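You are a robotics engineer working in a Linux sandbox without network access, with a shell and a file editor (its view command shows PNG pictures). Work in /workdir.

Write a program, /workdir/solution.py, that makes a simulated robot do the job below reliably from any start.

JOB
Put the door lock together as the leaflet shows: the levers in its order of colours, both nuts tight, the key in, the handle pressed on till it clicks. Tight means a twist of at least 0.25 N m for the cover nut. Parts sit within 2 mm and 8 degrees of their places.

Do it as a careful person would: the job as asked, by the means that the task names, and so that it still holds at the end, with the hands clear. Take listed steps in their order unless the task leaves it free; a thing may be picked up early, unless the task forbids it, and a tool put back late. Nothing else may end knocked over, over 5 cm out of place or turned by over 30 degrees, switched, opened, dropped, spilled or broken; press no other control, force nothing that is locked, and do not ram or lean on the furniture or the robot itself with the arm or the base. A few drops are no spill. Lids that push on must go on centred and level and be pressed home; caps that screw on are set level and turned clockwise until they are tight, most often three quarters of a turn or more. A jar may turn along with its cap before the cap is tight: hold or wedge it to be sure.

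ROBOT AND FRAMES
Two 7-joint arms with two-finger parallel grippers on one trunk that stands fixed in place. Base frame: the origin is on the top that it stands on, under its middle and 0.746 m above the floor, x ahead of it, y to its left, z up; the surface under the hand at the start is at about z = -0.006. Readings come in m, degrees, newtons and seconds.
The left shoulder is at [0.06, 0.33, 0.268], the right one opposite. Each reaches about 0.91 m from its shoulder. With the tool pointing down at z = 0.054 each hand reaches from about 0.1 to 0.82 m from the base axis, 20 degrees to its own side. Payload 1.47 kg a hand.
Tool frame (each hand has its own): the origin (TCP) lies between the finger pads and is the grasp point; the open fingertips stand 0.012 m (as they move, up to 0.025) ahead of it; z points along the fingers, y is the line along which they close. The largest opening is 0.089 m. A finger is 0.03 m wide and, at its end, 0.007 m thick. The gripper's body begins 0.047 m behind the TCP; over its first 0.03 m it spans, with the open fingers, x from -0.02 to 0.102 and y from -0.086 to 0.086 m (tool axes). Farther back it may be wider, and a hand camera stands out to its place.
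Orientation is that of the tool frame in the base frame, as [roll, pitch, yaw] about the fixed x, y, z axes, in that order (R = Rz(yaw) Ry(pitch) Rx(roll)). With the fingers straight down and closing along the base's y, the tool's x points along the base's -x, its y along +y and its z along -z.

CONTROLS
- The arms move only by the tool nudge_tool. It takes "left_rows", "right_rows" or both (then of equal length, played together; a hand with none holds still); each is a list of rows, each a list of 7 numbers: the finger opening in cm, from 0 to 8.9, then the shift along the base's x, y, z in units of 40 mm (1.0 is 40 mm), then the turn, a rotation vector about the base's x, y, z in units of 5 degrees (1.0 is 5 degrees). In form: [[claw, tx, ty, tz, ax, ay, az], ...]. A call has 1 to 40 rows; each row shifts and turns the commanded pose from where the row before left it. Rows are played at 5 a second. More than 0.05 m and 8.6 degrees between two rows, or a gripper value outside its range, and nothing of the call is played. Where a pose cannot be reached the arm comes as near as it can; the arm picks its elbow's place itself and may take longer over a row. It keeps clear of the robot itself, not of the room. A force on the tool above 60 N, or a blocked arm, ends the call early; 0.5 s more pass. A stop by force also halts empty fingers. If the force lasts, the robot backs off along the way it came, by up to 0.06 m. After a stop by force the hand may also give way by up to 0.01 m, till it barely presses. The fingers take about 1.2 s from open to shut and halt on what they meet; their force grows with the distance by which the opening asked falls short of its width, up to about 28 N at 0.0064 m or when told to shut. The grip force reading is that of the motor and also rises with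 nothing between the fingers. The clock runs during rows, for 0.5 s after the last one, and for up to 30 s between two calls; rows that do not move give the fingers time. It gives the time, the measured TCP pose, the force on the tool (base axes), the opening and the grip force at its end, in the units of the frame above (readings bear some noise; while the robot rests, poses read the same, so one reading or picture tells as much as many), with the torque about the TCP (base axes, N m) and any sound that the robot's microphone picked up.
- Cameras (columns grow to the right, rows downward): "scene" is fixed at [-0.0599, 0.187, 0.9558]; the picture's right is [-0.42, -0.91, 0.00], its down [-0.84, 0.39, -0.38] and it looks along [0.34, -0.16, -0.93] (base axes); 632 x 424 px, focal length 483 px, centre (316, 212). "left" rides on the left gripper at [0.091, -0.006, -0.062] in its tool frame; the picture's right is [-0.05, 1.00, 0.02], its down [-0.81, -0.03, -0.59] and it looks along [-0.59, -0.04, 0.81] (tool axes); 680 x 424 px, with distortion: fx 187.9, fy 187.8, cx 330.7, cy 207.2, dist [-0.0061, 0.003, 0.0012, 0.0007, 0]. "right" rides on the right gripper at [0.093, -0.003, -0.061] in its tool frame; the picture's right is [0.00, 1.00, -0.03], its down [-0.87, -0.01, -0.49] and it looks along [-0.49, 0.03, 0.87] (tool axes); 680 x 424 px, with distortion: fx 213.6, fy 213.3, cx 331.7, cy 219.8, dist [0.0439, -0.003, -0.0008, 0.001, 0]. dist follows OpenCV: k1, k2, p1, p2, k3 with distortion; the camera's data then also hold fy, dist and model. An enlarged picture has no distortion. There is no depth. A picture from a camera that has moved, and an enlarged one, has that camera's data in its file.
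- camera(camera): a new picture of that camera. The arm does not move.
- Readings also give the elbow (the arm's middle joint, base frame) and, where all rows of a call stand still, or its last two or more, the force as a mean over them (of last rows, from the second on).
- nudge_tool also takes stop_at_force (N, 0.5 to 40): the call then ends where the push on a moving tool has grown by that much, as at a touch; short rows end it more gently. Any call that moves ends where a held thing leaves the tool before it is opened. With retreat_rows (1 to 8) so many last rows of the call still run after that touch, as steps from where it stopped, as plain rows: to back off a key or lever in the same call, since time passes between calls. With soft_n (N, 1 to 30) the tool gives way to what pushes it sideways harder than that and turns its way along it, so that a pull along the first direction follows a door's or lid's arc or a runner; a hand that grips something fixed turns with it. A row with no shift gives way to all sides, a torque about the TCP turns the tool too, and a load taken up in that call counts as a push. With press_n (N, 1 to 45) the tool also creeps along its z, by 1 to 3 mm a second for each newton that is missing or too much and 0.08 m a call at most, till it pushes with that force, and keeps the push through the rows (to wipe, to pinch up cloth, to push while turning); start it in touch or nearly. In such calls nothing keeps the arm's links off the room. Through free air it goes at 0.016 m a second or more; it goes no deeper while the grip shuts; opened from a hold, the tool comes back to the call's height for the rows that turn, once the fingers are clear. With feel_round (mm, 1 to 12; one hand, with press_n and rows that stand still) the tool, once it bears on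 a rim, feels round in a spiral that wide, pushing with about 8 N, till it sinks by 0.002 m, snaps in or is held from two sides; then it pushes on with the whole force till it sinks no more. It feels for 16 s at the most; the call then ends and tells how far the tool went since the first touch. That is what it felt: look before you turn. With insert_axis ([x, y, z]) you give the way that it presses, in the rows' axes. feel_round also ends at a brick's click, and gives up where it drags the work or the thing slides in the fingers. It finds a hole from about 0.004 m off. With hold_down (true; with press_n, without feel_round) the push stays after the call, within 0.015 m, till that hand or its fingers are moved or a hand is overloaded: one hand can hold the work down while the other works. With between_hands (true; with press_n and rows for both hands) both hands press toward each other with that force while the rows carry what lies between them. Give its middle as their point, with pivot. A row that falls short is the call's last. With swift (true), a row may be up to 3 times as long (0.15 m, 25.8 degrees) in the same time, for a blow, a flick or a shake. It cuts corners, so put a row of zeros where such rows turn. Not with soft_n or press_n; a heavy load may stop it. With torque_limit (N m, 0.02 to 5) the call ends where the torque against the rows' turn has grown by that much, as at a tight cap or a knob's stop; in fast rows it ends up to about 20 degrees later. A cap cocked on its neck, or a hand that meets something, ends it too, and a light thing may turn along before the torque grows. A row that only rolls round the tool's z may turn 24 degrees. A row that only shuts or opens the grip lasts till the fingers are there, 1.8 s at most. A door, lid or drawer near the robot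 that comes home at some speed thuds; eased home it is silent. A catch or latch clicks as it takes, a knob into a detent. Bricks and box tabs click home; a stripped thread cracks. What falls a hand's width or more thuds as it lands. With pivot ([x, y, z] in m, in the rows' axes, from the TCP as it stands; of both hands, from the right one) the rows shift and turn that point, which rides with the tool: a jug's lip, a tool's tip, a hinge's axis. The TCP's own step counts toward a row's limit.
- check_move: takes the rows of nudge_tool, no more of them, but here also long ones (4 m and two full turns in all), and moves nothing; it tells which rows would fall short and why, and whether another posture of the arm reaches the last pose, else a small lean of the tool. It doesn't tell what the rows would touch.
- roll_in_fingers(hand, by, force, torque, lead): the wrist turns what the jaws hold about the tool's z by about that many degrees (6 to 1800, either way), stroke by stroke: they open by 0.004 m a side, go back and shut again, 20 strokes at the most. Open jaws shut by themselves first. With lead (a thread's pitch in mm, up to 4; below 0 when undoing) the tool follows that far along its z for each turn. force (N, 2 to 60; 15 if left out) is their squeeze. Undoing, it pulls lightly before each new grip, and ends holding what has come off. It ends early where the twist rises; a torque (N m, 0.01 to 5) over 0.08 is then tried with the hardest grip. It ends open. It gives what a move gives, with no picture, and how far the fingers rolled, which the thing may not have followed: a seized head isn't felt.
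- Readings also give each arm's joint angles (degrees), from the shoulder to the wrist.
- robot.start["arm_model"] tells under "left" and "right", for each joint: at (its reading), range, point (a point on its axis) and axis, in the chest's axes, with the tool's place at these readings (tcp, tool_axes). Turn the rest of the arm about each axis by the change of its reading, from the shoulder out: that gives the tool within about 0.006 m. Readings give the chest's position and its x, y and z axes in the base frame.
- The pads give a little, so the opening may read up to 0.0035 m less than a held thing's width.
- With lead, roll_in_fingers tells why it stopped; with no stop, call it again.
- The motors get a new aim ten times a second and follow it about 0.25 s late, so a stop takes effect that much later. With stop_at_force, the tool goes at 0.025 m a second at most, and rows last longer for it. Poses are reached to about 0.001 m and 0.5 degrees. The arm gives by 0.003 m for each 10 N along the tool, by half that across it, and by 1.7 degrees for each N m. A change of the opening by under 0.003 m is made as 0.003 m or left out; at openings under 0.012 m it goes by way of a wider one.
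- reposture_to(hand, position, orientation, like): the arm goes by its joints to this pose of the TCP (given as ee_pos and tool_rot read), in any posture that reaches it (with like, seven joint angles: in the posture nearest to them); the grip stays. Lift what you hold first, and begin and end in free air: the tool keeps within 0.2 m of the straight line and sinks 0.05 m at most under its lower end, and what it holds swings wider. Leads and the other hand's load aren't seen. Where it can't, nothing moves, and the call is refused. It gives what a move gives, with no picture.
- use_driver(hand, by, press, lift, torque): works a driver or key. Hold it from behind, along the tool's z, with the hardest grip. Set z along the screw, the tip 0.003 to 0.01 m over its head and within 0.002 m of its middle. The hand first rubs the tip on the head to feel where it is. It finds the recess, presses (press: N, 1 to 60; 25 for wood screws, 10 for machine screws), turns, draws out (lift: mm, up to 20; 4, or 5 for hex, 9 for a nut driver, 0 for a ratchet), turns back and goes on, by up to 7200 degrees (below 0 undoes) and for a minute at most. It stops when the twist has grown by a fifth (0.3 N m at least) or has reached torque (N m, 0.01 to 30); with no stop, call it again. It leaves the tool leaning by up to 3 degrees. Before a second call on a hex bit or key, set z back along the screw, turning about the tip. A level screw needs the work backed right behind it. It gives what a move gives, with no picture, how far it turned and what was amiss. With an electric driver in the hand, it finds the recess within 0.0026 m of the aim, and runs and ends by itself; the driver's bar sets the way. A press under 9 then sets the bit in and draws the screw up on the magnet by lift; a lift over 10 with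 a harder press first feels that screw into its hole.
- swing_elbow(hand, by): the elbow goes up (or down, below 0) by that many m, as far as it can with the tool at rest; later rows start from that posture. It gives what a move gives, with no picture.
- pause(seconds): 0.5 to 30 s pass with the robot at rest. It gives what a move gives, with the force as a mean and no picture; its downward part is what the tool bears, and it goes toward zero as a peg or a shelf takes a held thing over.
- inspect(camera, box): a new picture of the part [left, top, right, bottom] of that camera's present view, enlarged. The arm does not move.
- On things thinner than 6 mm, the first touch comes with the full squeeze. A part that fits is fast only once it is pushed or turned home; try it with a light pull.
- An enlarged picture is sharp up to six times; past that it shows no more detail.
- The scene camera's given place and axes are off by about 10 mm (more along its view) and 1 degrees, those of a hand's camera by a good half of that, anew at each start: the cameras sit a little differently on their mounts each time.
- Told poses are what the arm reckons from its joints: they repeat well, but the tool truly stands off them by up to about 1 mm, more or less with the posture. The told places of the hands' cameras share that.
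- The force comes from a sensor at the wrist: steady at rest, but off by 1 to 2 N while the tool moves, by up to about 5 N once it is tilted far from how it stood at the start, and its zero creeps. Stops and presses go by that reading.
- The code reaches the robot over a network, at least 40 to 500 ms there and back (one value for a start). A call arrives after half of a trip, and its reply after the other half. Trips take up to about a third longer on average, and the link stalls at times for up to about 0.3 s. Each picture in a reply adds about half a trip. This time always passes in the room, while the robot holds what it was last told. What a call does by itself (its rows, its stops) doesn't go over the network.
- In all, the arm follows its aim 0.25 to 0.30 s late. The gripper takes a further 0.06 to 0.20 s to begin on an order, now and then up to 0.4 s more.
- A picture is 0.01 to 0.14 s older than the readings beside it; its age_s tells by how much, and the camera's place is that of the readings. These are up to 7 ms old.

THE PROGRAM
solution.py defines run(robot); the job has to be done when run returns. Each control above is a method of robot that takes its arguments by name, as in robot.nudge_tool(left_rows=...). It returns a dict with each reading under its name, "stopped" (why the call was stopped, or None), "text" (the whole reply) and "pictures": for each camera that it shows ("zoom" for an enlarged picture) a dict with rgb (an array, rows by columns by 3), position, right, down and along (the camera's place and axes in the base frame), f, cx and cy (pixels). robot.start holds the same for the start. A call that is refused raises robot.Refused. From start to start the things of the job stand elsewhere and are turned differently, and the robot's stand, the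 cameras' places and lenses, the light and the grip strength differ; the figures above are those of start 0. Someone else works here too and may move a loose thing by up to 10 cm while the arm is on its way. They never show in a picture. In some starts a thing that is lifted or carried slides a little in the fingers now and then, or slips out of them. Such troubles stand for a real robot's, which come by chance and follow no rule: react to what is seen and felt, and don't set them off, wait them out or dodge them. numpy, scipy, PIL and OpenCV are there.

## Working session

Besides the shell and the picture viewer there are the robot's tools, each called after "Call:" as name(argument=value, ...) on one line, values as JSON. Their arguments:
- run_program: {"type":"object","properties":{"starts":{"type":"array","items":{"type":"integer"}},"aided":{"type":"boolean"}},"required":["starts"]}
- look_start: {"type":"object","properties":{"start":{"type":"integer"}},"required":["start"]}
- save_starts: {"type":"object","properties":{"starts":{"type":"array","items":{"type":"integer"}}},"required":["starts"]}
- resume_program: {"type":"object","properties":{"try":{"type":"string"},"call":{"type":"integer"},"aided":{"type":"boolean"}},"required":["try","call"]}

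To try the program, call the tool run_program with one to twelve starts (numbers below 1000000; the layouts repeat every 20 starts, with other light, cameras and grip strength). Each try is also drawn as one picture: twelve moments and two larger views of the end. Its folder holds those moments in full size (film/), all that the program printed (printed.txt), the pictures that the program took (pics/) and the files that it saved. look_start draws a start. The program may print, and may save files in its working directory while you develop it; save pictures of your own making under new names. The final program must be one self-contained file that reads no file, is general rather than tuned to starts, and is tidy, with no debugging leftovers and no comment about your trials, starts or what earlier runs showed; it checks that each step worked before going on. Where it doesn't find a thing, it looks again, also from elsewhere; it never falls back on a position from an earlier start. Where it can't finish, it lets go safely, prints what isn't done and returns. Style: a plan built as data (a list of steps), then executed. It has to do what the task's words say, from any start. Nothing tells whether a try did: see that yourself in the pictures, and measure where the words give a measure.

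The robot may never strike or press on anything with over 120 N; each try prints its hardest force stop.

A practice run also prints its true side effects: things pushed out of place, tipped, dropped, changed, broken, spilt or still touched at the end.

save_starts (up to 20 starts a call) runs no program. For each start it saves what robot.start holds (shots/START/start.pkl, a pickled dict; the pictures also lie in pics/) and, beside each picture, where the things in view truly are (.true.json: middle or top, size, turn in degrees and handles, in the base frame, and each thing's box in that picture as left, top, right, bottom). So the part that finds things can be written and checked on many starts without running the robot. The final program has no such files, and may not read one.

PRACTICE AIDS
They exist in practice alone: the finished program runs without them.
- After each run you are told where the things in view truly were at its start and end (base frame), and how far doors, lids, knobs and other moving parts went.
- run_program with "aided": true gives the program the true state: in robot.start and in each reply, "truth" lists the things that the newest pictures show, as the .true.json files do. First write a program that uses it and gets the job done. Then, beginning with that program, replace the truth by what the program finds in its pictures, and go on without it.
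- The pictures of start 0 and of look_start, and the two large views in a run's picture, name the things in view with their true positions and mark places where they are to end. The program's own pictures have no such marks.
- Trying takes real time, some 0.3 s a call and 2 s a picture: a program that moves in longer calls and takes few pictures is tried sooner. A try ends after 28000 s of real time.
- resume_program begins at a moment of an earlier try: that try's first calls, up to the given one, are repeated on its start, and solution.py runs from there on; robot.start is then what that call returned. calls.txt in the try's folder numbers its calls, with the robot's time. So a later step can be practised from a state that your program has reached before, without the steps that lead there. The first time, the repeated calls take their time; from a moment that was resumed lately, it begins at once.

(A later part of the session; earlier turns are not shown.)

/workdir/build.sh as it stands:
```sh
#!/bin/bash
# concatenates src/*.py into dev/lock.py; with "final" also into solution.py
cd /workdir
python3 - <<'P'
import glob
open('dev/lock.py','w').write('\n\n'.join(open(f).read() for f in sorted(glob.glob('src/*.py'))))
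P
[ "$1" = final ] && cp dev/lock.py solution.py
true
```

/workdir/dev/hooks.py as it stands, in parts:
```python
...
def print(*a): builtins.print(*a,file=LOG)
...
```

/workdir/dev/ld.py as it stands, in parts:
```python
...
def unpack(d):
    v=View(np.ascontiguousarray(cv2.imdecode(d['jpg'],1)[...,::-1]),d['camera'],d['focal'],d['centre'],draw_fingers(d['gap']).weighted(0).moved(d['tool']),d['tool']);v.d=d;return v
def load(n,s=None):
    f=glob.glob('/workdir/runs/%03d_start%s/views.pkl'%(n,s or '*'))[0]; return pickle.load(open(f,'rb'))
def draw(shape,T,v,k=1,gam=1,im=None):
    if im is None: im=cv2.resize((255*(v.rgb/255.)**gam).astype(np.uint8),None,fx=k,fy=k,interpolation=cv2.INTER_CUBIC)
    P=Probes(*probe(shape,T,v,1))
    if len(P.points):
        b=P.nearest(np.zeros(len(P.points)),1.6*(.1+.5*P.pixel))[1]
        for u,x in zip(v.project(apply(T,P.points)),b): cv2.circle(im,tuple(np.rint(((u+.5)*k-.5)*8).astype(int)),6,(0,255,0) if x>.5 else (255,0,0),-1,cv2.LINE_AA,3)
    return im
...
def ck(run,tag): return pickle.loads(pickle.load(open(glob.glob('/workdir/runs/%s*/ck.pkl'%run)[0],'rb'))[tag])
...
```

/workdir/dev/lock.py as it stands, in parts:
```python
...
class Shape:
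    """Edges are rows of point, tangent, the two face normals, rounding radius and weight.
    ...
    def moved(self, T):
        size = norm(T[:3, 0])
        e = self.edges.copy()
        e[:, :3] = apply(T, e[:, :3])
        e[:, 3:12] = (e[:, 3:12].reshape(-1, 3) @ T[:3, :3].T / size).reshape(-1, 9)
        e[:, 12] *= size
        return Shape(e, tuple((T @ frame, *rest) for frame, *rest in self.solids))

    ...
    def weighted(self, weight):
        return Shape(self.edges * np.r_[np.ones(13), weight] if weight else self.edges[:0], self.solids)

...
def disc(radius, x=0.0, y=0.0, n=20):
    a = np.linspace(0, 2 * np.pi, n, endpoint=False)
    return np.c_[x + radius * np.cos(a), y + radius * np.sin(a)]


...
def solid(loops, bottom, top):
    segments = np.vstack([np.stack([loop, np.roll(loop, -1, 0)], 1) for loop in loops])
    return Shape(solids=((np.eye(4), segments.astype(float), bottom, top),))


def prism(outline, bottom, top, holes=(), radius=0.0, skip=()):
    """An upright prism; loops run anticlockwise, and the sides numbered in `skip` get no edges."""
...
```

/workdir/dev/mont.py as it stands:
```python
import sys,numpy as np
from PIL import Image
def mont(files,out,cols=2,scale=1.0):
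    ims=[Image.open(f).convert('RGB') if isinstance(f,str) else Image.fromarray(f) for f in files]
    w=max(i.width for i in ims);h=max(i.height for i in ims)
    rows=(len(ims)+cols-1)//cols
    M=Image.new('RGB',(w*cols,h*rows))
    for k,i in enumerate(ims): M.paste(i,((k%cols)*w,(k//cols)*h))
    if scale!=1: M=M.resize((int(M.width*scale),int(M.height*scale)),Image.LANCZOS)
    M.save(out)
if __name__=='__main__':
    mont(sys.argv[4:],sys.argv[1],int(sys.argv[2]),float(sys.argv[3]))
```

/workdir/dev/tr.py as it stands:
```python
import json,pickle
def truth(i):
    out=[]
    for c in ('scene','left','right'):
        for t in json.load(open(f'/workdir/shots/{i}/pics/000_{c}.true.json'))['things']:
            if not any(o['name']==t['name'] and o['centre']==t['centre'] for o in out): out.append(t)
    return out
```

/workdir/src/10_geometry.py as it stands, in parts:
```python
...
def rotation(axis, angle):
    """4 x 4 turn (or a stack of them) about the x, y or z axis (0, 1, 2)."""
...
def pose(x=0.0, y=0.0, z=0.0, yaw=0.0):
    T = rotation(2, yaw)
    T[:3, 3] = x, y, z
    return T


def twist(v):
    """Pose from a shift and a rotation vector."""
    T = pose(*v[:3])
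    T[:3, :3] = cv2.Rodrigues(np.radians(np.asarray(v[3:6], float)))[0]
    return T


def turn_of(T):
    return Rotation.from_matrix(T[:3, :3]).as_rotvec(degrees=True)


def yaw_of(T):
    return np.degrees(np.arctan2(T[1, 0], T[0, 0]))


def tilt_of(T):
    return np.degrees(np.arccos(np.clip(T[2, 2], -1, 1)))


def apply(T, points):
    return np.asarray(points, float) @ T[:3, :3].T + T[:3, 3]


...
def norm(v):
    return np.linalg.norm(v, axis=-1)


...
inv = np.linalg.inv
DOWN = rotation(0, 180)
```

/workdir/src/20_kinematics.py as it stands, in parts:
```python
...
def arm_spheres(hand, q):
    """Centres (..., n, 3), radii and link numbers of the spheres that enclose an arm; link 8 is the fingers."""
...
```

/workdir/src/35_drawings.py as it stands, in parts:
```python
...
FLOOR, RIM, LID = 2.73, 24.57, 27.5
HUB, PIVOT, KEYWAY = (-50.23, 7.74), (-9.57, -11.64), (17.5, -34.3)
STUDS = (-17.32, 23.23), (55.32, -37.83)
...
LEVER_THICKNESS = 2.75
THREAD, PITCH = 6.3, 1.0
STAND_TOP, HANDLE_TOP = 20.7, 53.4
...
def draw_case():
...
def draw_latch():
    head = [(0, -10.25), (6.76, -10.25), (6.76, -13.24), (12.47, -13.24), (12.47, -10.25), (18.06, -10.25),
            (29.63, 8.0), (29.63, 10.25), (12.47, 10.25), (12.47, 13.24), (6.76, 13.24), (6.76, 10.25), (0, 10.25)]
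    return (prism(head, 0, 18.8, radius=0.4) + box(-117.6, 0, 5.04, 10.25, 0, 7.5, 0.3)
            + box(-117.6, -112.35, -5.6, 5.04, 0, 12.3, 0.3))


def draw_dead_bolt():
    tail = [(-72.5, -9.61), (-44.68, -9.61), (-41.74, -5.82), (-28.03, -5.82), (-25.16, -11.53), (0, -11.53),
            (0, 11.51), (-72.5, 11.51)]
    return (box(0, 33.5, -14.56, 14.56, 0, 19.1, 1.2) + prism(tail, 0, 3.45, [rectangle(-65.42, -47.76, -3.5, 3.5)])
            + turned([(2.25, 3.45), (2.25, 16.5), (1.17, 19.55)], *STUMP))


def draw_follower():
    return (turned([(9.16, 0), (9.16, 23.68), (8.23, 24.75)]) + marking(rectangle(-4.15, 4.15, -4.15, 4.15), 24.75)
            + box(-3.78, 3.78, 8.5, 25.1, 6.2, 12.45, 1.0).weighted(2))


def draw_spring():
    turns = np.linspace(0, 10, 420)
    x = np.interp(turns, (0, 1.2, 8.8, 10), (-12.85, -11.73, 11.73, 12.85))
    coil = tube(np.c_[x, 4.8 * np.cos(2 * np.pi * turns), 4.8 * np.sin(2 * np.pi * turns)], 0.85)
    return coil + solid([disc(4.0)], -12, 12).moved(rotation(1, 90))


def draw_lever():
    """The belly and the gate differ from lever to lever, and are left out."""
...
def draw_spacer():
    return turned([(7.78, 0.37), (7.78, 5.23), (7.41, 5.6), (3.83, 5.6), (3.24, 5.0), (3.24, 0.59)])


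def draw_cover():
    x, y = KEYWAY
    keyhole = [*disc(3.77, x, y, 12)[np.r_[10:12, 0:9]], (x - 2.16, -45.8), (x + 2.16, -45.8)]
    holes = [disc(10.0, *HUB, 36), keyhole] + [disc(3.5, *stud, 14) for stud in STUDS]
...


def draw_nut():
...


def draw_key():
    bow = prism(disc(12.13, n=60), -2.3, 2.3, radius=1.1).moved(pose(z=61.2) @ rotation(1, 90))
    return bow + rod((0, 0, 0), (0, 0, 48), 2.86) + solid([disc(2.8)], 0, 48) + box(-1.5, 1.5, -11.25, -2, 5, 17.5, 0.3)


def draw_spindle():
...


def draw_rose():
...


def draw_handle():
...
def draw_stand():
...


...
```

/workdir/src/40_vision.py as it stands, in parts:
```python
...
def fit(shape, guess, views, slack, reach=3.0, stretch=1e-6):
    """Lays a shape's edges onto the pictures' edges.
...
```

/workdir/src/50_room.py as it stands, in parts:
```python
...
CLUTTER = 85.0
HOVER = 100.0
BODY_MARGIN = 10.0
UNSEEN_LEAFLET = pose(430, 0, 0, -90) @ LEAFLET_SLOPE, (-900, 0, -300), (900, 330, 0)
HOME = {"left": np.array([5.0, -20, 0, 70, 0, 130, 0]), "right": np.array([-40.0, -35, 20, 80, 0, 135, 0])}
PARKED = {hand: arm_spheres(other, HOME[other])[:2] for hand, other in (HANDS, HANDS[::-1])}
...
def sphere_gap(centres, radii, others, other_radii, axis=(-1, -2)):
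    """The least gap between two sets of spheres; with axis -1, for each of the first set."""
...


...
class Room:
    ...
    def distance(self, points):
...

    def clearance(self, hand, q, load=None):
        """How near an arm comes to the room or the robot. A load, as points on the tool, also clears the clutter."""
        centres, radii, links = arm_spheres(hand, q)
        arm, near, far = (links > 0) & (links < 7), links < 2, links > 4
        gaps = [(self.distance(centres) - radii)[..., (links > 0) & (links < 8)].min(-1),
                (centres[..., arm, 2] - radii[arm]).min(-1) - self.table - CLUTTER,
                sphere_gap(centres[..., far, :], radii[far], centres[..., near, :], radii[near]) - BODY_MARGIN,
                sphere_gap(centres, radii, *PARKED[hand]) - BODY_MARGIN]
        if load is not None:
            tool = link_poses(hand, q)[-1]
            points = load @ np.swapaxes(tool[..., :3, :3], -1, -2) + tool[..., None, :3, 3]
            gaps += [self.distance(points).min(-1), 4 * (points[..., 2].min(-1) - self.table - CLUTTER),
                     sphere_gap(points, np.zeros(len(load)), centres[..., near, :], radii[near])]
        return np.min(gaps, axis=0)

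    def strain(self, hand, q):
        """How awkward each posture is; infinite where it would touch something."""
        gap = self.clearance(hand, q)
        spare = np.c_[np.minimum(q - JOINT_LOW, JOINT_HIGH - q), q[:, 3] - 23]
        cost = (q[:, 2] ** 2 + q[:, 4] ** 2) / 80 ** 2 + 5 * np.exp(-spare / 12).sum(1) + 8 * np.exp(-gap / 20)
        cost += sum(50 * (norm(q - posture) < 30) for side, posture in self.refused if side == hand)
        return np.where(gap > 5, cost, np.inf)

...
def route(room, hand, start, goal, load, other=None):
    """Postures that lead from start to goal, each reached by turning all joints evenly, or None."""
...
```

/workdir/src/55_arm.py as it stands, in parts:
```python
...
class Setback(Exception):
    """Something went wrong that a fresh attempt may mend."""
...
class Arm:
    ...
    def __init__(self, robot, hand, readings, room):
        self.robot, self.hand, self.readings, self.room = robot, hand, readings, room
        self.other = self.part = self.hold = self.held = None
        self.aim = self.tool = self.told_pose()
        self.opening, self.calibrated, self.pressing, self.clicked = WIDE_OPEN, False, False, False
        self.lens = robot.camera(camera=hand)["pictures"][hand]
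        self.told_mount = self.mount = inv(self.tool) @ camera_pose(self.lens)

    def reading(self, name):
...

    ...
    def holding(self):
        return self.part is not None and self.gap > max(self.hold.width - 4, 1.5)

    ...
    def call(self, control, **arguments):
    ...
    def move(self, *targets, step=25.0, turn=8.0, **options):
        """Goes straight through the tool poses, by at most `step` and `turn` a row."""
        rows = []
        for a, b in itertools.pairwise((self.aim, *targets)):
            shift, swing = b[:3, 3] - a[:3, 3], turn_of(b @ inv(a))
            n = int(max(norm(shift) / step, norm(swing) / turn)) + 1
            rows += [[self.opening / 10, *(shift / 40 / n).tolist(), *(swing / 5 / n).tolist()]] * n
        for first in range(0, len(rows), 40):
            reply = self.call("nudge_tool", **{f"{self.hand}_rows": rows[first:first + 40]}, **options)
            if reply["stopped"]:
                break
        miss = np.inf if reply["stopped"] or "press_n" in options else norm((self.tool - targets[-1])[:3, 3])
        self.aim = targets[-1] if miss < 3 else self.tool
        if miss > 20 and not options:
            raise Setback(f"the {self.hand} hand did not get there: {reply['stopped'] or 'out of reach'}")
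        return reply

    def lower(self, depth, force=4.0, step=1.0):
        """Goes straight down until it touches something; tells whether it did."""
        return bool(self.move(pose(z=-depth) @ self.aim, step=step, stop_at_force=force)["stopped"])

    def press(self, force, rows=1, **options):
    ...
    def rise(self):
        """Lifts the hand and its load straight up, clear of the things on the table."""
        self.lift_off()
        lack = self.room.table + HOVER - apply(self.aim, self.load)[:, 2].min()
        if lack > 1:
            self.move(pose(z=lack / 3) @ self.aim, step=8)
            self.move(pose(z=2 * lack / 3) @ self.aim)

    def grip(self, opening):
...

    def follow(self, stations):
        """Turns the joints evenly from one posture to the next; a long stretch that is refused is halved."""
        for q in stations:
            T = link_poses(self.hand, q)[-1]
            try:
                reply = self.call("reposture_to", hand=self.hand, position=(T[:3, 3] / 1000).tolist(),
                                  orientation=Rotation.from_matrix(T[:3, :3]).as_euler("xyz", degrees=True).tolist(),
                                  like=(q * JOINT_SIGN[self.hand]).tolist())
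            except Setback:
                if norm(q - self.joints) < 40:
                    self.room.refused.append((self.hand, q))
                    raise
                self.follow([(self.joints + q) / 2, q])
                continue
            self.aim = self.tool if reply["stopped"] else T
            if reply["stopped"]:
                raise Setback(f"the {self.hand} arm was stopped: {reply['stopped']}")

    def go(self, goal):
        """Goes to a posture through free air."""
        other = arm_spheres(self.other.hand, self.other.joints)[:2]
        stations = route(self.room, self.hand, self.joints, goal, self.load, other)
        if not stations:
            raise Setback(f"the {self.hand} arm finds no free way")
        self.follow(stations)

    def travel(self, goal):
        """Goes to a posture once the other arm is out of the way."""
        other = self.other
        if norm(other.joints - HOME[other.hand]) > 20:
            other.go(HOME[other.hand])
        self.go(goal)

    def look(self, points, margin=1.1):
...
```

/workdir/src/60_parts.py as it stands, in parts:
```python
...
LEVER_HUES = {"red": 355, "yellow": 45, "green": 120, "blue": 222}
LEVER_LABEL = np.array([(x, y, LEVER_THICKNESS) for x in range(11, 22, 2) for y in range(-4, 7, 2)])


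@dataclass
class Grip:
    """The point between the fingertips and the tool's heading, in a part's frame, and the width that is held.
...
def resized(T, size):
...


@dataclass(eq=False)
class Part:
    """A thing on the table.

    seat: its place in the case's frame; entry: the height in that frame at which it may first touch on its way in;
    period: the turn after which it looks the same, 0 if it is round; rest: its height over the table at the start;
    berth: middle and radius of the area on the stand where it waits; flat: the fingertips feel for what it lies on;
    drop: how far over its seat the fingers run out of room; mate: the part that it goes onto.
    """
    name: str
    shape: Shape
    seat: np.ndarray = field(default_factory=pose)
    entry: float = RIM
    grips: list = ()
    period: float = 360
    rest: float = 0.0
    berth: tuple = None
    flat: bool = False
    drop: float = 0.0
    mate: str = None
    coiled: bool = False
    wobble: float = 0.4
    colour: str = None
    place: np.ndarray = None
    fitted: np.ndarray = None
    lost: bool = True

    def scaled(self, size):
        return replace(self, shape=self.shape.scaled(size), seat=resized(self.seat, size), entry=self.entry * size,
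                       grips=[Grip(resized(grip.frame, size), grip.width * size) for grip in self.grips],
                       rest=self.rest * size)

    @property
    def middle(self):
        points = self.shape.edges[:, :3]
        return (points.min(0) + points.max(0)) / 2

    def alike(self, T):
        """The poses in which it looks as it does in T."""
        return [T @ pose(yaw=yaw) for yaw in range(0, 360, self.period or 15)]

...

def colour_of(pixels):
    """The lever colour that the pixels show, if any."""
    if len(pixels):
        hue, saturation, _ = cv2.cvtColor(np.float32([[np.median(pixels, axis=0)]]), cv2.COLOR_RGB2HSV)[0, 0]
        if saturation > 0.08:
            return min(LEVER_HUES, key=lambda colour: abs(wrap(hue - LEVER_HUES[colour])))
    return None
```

View /workdir/dev/a.png

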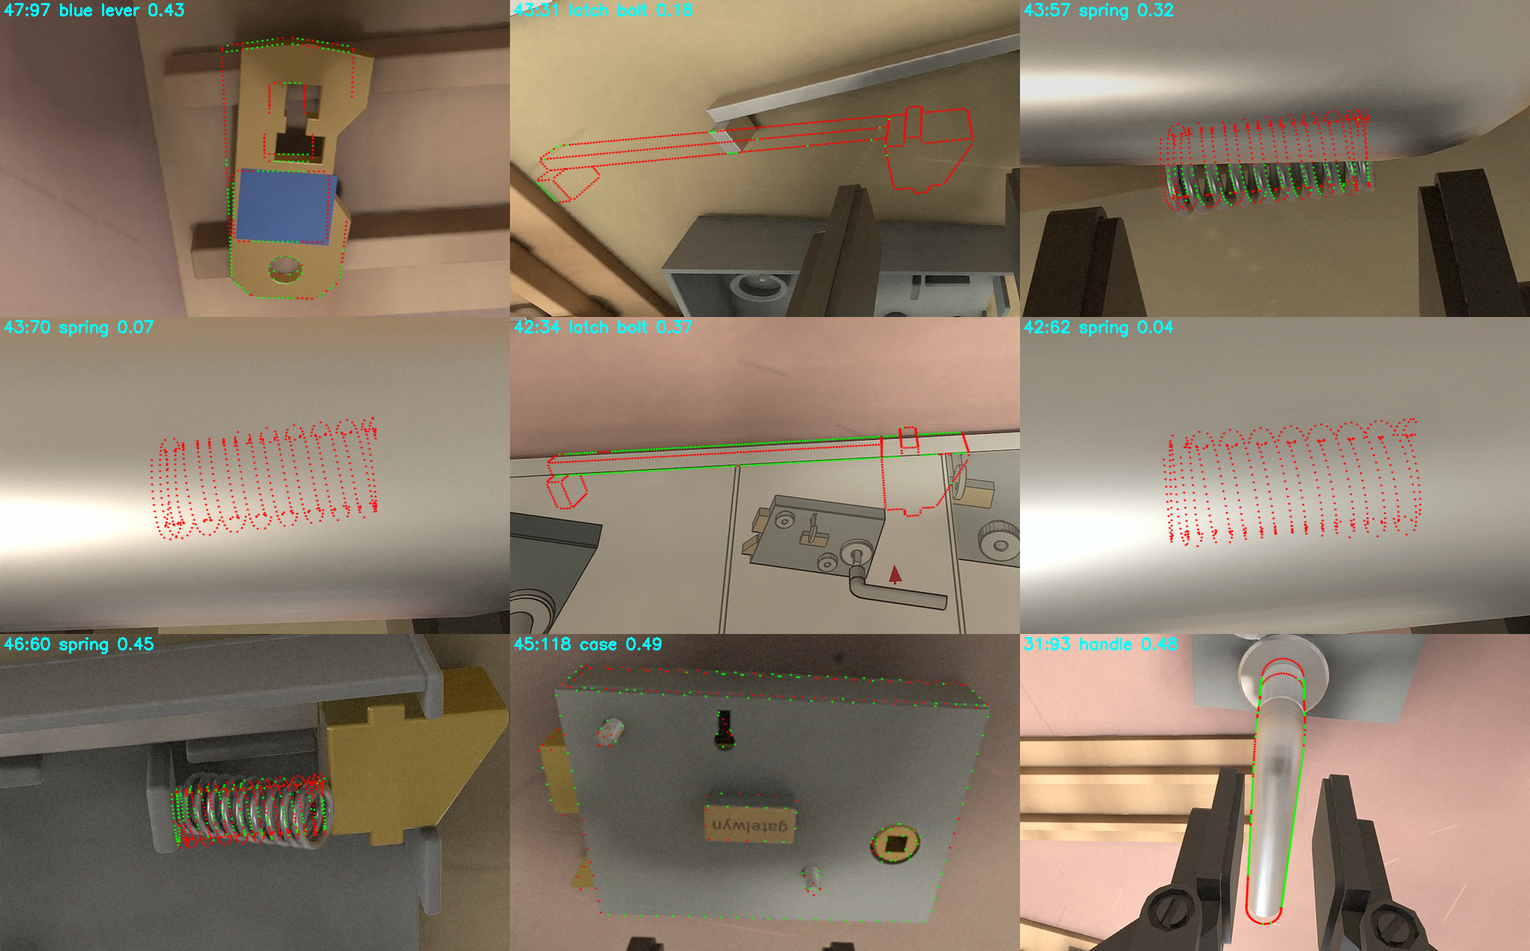

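```bash
cd /workdir && cp -r src /tmp/src_v1 && python3 - <<'E'
import re
def sub(f,a,b):
    s=open(f).read(); assert s.count(a)==1,(f,a,s.count(a)); open(f,'w').write(s.replace(a,b))
# geometry
sub('src/10_geometry.py','''def yaw_of(T):''','''def twist_of(T):
    return np.r_[T[:3, 3], turn_of(T)]


def yaw_of(T):''')
# drawings
sub('src/35_drawings.py','''    bow = prism(disc(12.13, n=60), -2.3, 2.3, radius=1.1).moved(pose(z=61.2) @ rotation(1, 90))
    return bow + rod((0, 0, 0), (0, 0, 48), 2.86) + solid([disc(2.8)], 0, 48) + box(-1.5, 1.5, -11.25, -2, 5, 17.5, 0.3)
''','''    bow = prism(disc(12.13, n=60), -2.3, 2.3, radius=1.1) + rod((0, 0, -1.8), (0, 0, 1.8), 12.13).weighted(3)
    shank = rod((0, 0, 0), (0, 0, 48), 2.86) + solid([disc(2.8)], 0, 48)
    return bow.moved(pose(z=61.2) @ rotation(1, 90)) + shank + box(-1.5, 1.5, -11.25, -2, 5, 17.5, 0.3)
''')
# room
f='src/50_room.py'
sub(f,'BODY_MARGIN = 10.0\n','BODY_MARGIN = 18.0\n')
sub(f,'''        gaps = [(self.distance(centres) - radii)[..., (links > 0) & (links < 8)].min(-1),
                (centres[..., arm, 2] - radii[arm]).min(-1) - self.table - CLUTTER,
                sphere_gap(centres[..., far, :], radii[far], centres[..., near, :], radii[near]) - BODY_MARGIN,
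                sphere_gap(centres, radii, *PARKED[hand]) - BODY_MARGIN]
''','''        padded = radii + np.where(links < 8, BODY_MARGIN, BODY_MARGIN / 2)
        gaps = [(self.distance(centres) - radii)[..., (links > 0) & (links < 8)].min(-1),
                (centres[..., arm, 2] - radii[arm]).min(-1) - self.table - CLUTTER,
                sphere_gap(centres[..., far, :], padded[far], centres[..., near, :], radii[near]),
                sphere_gap(centres, padded, *PARKED[hand])]
''')
sub(f,'''        cost += sum(50 * (norm(q - posture) < 30) for side, posture in self.refused if side == hand)
''','''        cost += 6 * (q[:, 5] < 0)
        cost += sum(20 * (norm((q - posture)[:, :6]) < 30) for side, posture in self.refused if side == hand)
''')
# arm
f='src/55_arm.py'
sub(f,'self.other = self.part = self.hold = self.held = None','self.other = self.part = self.hold = self.held = self.source = None')
sub(f,'self.gap > max(self.hold.width - 4, 1.5)','self.gap > max(self.hold.width - 4, self.opening + 1.2)')
sub(f,'if miss < 3 else','if miss < 10 else')
sub(f,'''    def lower(self, depth, force=4.0, step=1.0):
        """Goes straight down until it touches something; tells whether it did."""
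        return bool(self.move(pose(z=-depth) @ self.aim, step=step, stop_at_force=force)["stopped"])
''','''    def creep(self, target, force=4.0, step=1.0):
        """Goes toward a pose until it touches something; tells whether it did."""
        return bool(self.move(target, step=step, stop_at_force=force)["stopped"])

    def lower(self, depth, force=4.0, step=1.0):
        return self.creep(pose(z=-depth) @ self.aim, force, step)

    def weigh(self):
        self.call("pause", seconds=0.6)
        return -self.reading("ft_force")[2]
''')
sub(f,'''        if lack > 1:
            self.move(pose(z=lack / 3) @ self.aim, step=8)
            self.move(pose(z=2 * lack / 3) @ self.aim)
''','''        if lack > 1:
            self.move(*(pose(z=lack * share) @ self.aim for share in np.linspace(0.2, 1, int(lack / 15) + 2) ** 2))
''')
sub(f,'''                if norm(q - self.joints) < 40:
                    self.room.refused.append((self.hand, q))
                    raise
''','''                if norm(q - self.joints) < 40:
                    raise
''')
sub(f,'''        """Goes to a posture through free air."""
        other = arm_spheres(self.other.hand, self.other.joints)[:2]
        stations = route(self.room, self.hand, self.joints, goal, self.load, other)
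        if not stations:
            raise Setback(f"the {self.hand} arm finds no free way")
        self.follow(stations)

    def travel(self, goal):
        """Goes to a posture once the other arm is out of the way."""
        other = self.other
        if norm(other.joints - HOME[other.hand]) > 20:
            other.go(HOME[other.hand])
        self.go(goal)
''','''        """Goes to a posture through free air; one that it cannot get to is shunned from then on."""
        other = arm_spheres(self.other.hand, self.other.joints)[:2]
        stations = route(self.room, self.hand, self.joints, goal, self.load, other)
        try:
            if not stations:
                raise Setback(f"the {self.hand} arm finds no free way")
            self.follow(stations)
        except Setback:
            self.room.refused.append((self.hand, goal))
            raise

    def park(self):
        if norm(self.joints - HOME[self.hand]) > 20:
            self.go(HOME[self.hand])

    def travel(self, goal):
        """Goes to a posture once the other arm is out of the way."""
        self.other.park()
        self.go(goal)
''')
# parts
f='src/60_parts.py'
sub(f,'LEVER_LABEL =','LEVERS = [f"{which} lever" for which in ("first", "second", "third", "fourth")]\nLEVER_LABEL =')
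sub(f,'''for y in range(-4, 7, 2)])
''','''for y in range(-4, 7, 2)])
FACES = {"z": pose(), "-z": DOWN, "x": rotation(1, -90), "-x": rotation(1, 90), "y": rotation(0, 90),
         "-y": rotation(0, -90)}
''')
s=open(f).read()
a=s.index('@dataclass(eq=False)');b=s.index('def colour_of')
s=s[:a]+'''@dataclass(eq=False)
class Part:
    """A thing on the table.

    seat: its place in the case's frame; entry: the height in that frame at which it may first touch on its way in;
    period: the turn after which it looks the same, 0 if it is round; rest: its height over the table at the start;
    faces: its axes that may point up after a fall; berth: middle and radius of the area on the stand where it waits;
    socketed: it stands in a hole there; flat: the fingertips feel for what it lies on; drop: how far over its seat
    the fingers run out of room; mate: the part that it goes onto; wobble: how far it may lean; play: how far from
    its seat it may seem to be when it has been set in.
    """
    name: str
    shape: Shape
    seat: np.ndarray = field(default_factory=pose)
    entry: float = RIM
    grips: list = ()
    period: float = 360
    rest: float = 0.0
    faces: str = "z -z"
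    berth: tuple = None
    socketed: bool = False
    flat: bool = False
    drop: float = 0.0
    mate: str = None
    coiled: bool = False
    wobble: float = 0.4
    play: float = 2.0
    colour: str = None
    place: np.ndarray = None
    fitted: np.ndarray = None
    lost: bool = True
    handled: bool = False

    def scaled(self, size):
        return replace(self, shape=self.shape.scaled(size), seat=resized(self.seat, size), entry=self.entry * size,
                       grips=[Grip(resized(grip.frame, size), grip.width * size) for grip in self.grips],
                       rest=self.rest * size, berth=self.berth and tuple(size * np.array(self.berth)))

    @property
    def middle(self):
        points = self.shape.edges[:, :3]
        return (points.min(0) + points.max(0)) / 2

    def alike(self, T):
        """The poses in which it looks as it does in T."""
        return [T @ pose(yaw=yaw) for yaw in range(0, 360, self.period or 15)]

    def nearest(self, T, like):
        """Of the poses that look like T, the one that is turned most like another."""
        return min(self.alike(T), key=lambda option: abs(yaw_of(inv(option) @ like)))

    def seated(self, T):
        """Whether a pose in the case's frame is its seat."""
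        off = inv(self.nearest(self.seat, T)) @ T
        turn = max(tilt_of(off), abs(yaw_of(off)) if self.period else 0)
        return norm(apply(off, self.middle) - self.middle) < self.play and turn < 2.2 * self.play


def list_parts(size):
    parts = [
        Part("case", draw_case()),
        Part("stand", draw_stand()),
        Part("cover", draw_cover(), pose(z=RIM), 39.5,
             grips((4, -5.8, 3.8), 15.13, 0, 180) + grips((7.7, -3, 3.8), 32.63, 90, -90), rest=15.5),
        Part("latch bolt", draw_latch(), pose(56.4, 31.0, FLOOR), RIM, grips((14.8, -1.5, 10.5), 29.63, 90, -90),
             faces="z -z y -y"),
        Part("dead bolt", draw_dead_bolt(), pose(52.2, -11.65, FLOOR), RIM, grips((16.75, 0, 6), 33.5, 90, -90),
             faces="z -z y -y"),
        *(Part(name, draw_lever(), pose(*PIVOT, 6.2 + layer * LEVER_THICKNESS), RIM, grips((41, 0, 0.2), 24.9, 0, 180),
               rest=15, faces="z", flat=True) for layer, name in enumerate(LEVERS)),
        Part("rose", draw_rose(), pose(*HUB, LID), 59.4, grips((0, 0, 1.2), 40.6, 0), 0, flat=True, mate="spindle"),
        Part("follower", draw_follower(), pose(*HUB, FLOOR), RIM,
             grips((0, 0, 16), 18.3, 0, 180) + grips((0, 0, 20), 18.3, *range(30, 360, 60)), faces="z -z x -x"),
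        *(Part(f"{which} nut", draw_nut(), pose(*stud, LID + THREAD), 39.5, grips((0, 0, 12), 22.9, 0), 0,
               faces="z -z x", play=3) for which, stud in zip(("first", "second"), STUDS)),
        Part("spacer", draw_spacer(), pose(*PIVOT, 17.2), RIM, grips((0, 0, 0.6), 15.56, 0), 0, faces="z", flat=True),
        Part("handle", draw_handle(), pose(*HUB, 35.4), 59.4, grips((-12, 0, 31), 17.8, 0, 180), rest=STAND_TOP,
             faces="y -y", berth=(15, 30, 40), mate="spindle", wobble=1.5, play=7),
        Part("spring", draw_spring(), pose(41.7, 26.1, 14.1), 28, grips((0, 0, -2.6), 27.4, 90), 180, rest=26.3,
             faces="z", berth=(50, -16, 38), drop=10, coiled=True, play=7),
        Part("key", draw_key(), pose(*KEYWAY, FLOOR), LID, grips((0, 0, 52), 4.6, 90, -90), rest=2.9, faces="x -x",
             berth=(-14.75, -18.35, 5), socketed=True, mate="cover", wobble=2, play=3),
        Part("spindle", draw_spindle(), pose(*HUB, FLOOR), LID, grips((0, 0, 43), 7.68, 0), 90, rest=2.9, faces="x",
             berth=(-67.7, -18.3, 5), socketed=True, mate="follower", wobble=2, play=3),
    ]
    return {part.name: part.scaled(size) for part in parts}


'''+s[b:]
open(f,'w').write(s)
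# vision
open('src/40_vision.py','a').write('''

def match(shape, guess, views, slack, spread, reach=3.0, sure=0.72):
    """Fits a shape; unless that fit is sure, also from guesses that lie off by `spread`, which have to fit better."""
    def merit(found):
        off = twist_of(inv(guess) @ found.pose) / slack
        return found.score - 0.015 * np.log1p(off @ off)

    best = fit(shape, guess, views, slack, reach)
    if best.score < sure:
        starts = itertools.product(*({-off, 0, off} for off in spread))
        other = max((fit(shape, guess @ twist(start), views, slack, reach) for start in starts), key=merit)
        for _ in range(2):
            other = fit(shape, other.pose, views, slack, reach)
            best = other if merit(other) > merit(best) + 0.03 else best
    return best
''')
E
cat dev/t9.py | head -30
```

```text
from ld import *
ims=[]
for s in range(20,40):
    V,T=survey(s)
    c=Chart(V,(0,-1000),(800,700),8); z=T['lock case']['foot_top_z'][0]*1000
    tone,src=c.picture(z); im=np.uint8(255*(np.clip(np.exp(tone)-40,0,255)/255)**.7)
    im=np.ascontiguousarray(im.transpose(1,0,2)[::-1,::-1])
    for y in range(-900,700,100): cv2.line(im,((700-y)//4,190),((700-y)//4,200 ),(255,255,0) if y%500 else (255,0,0),1)
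    cv2.putText(im,str(s),(4,20),0,.6,(0,255,255),2); ims.append(im)
mont(ims,'a.png',4,1)
```

```bash
cd /workdir && ./build.sh && cd dev && export OMP_NUM_THREADS=1 && cat > t10.py <<'E'
from ld import *
def f64(s): return Shape(s.edges.astype(float),s.solids)
def tst(D,n,slack,spread,reach=3,shape=None,mid=False):
    F=[F for F in D['fits'] if F['views'][-1]==n][0];v=unpack(D['views'][n]);sh=shape or f64(F['shape']);g=F['guess']
    if mid:
        p=sh.edges[:,:3];M=pose(*(p.min(0)+p.max(0))/2);sh=sh.moved(inv(M));g=g@M
    t=time.time();f=match(sh,g,[v],slack,spread,reach);print(n,F['name'],'%.2f'%f.score,twist_of(inv(g)@f.pose),'%.1fs'%(time.time()-t));return draw(sh,f.pose,v,1,.7)
ims=[]
D=load(31,47);ims.append(tst(D,97,(2.5,2.5,.7,.4,.4,2.5),(6,6,0,0,0,10),5,mid=True))
D=load(31,46)
for n in(43,44,46,48,49): im=tst(D,n,(1.5,.3,.5,.5,1.5,1.5),(4,0,3,0,8,0))
ims.append(im)
D=load(31,45);b=ck('031_start45','set_in key')['bench'];P=list_parts(b.size)['key']
for n in (180,181): ims.append(tst(D,n,(2.5,2.5,.5,2,2,2.5),(6,6,0,0,0,10),5,P.shape,True))
ims.append(tst(D,192,(1.5,1.5,.3,2,2,3),(0,0,0,0,0,0),4,P.shape.moved(pose(*-P.middle))))
for g in P.grips[:]:
  for n in (182,183,186,189,190): im=tst(D,n,(1.5,.3,.5,.5,1.5,1.5),(4,0,3,0,8,0),3,P.shape.moved(inv(g.frame)))
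  ims.append(im)
mont(ims,'a.png',3,.75)
E
python3 t10.py
```

```text
Traceback (most recent call last):
  File "/workdir/dev/t10.py", line 9, in <module>
    D=load(31,47);ims.append(tst(D,97,(2.5,2.5,.7,.4,.4,2.5),(6,6,0,0,0,10),5,mid=True))
                             ~~~^^^^^^^^^^^^^^^^^^^^^^^^^^^^^^^^^^^^^^^^^^^^^^^^^^^^^^^
  File "/workdir/dev/t10.py", line 7, in tst
    t=time.time();f=match(sh,g,[v],slack,spread,reach);print(n,F['name'],'%.2f'%f.score,twist_of(inv(g)@f.pose),'%.1fs'%(time.time()-t));return draw(sh,f.pose,v,1,.7)
                    ~~~~~^^^^^^^^^^^^^^^^^^^^^^^^^^^^^
  File "/workdir/dev/lock.py", line 1392, in match
    found = fit(shape, guess, [view], slack, reach)
  File "/workdir/dev/lock.py", line 599, in fit
    probes = probe_all(shape.scaled(1 + total[6]), guess @ twist(total), views, span)
                       ^^^^^^^^^^^^
AttributeError: 'numpy.ndarray' object has no attribute 'scaled'
```

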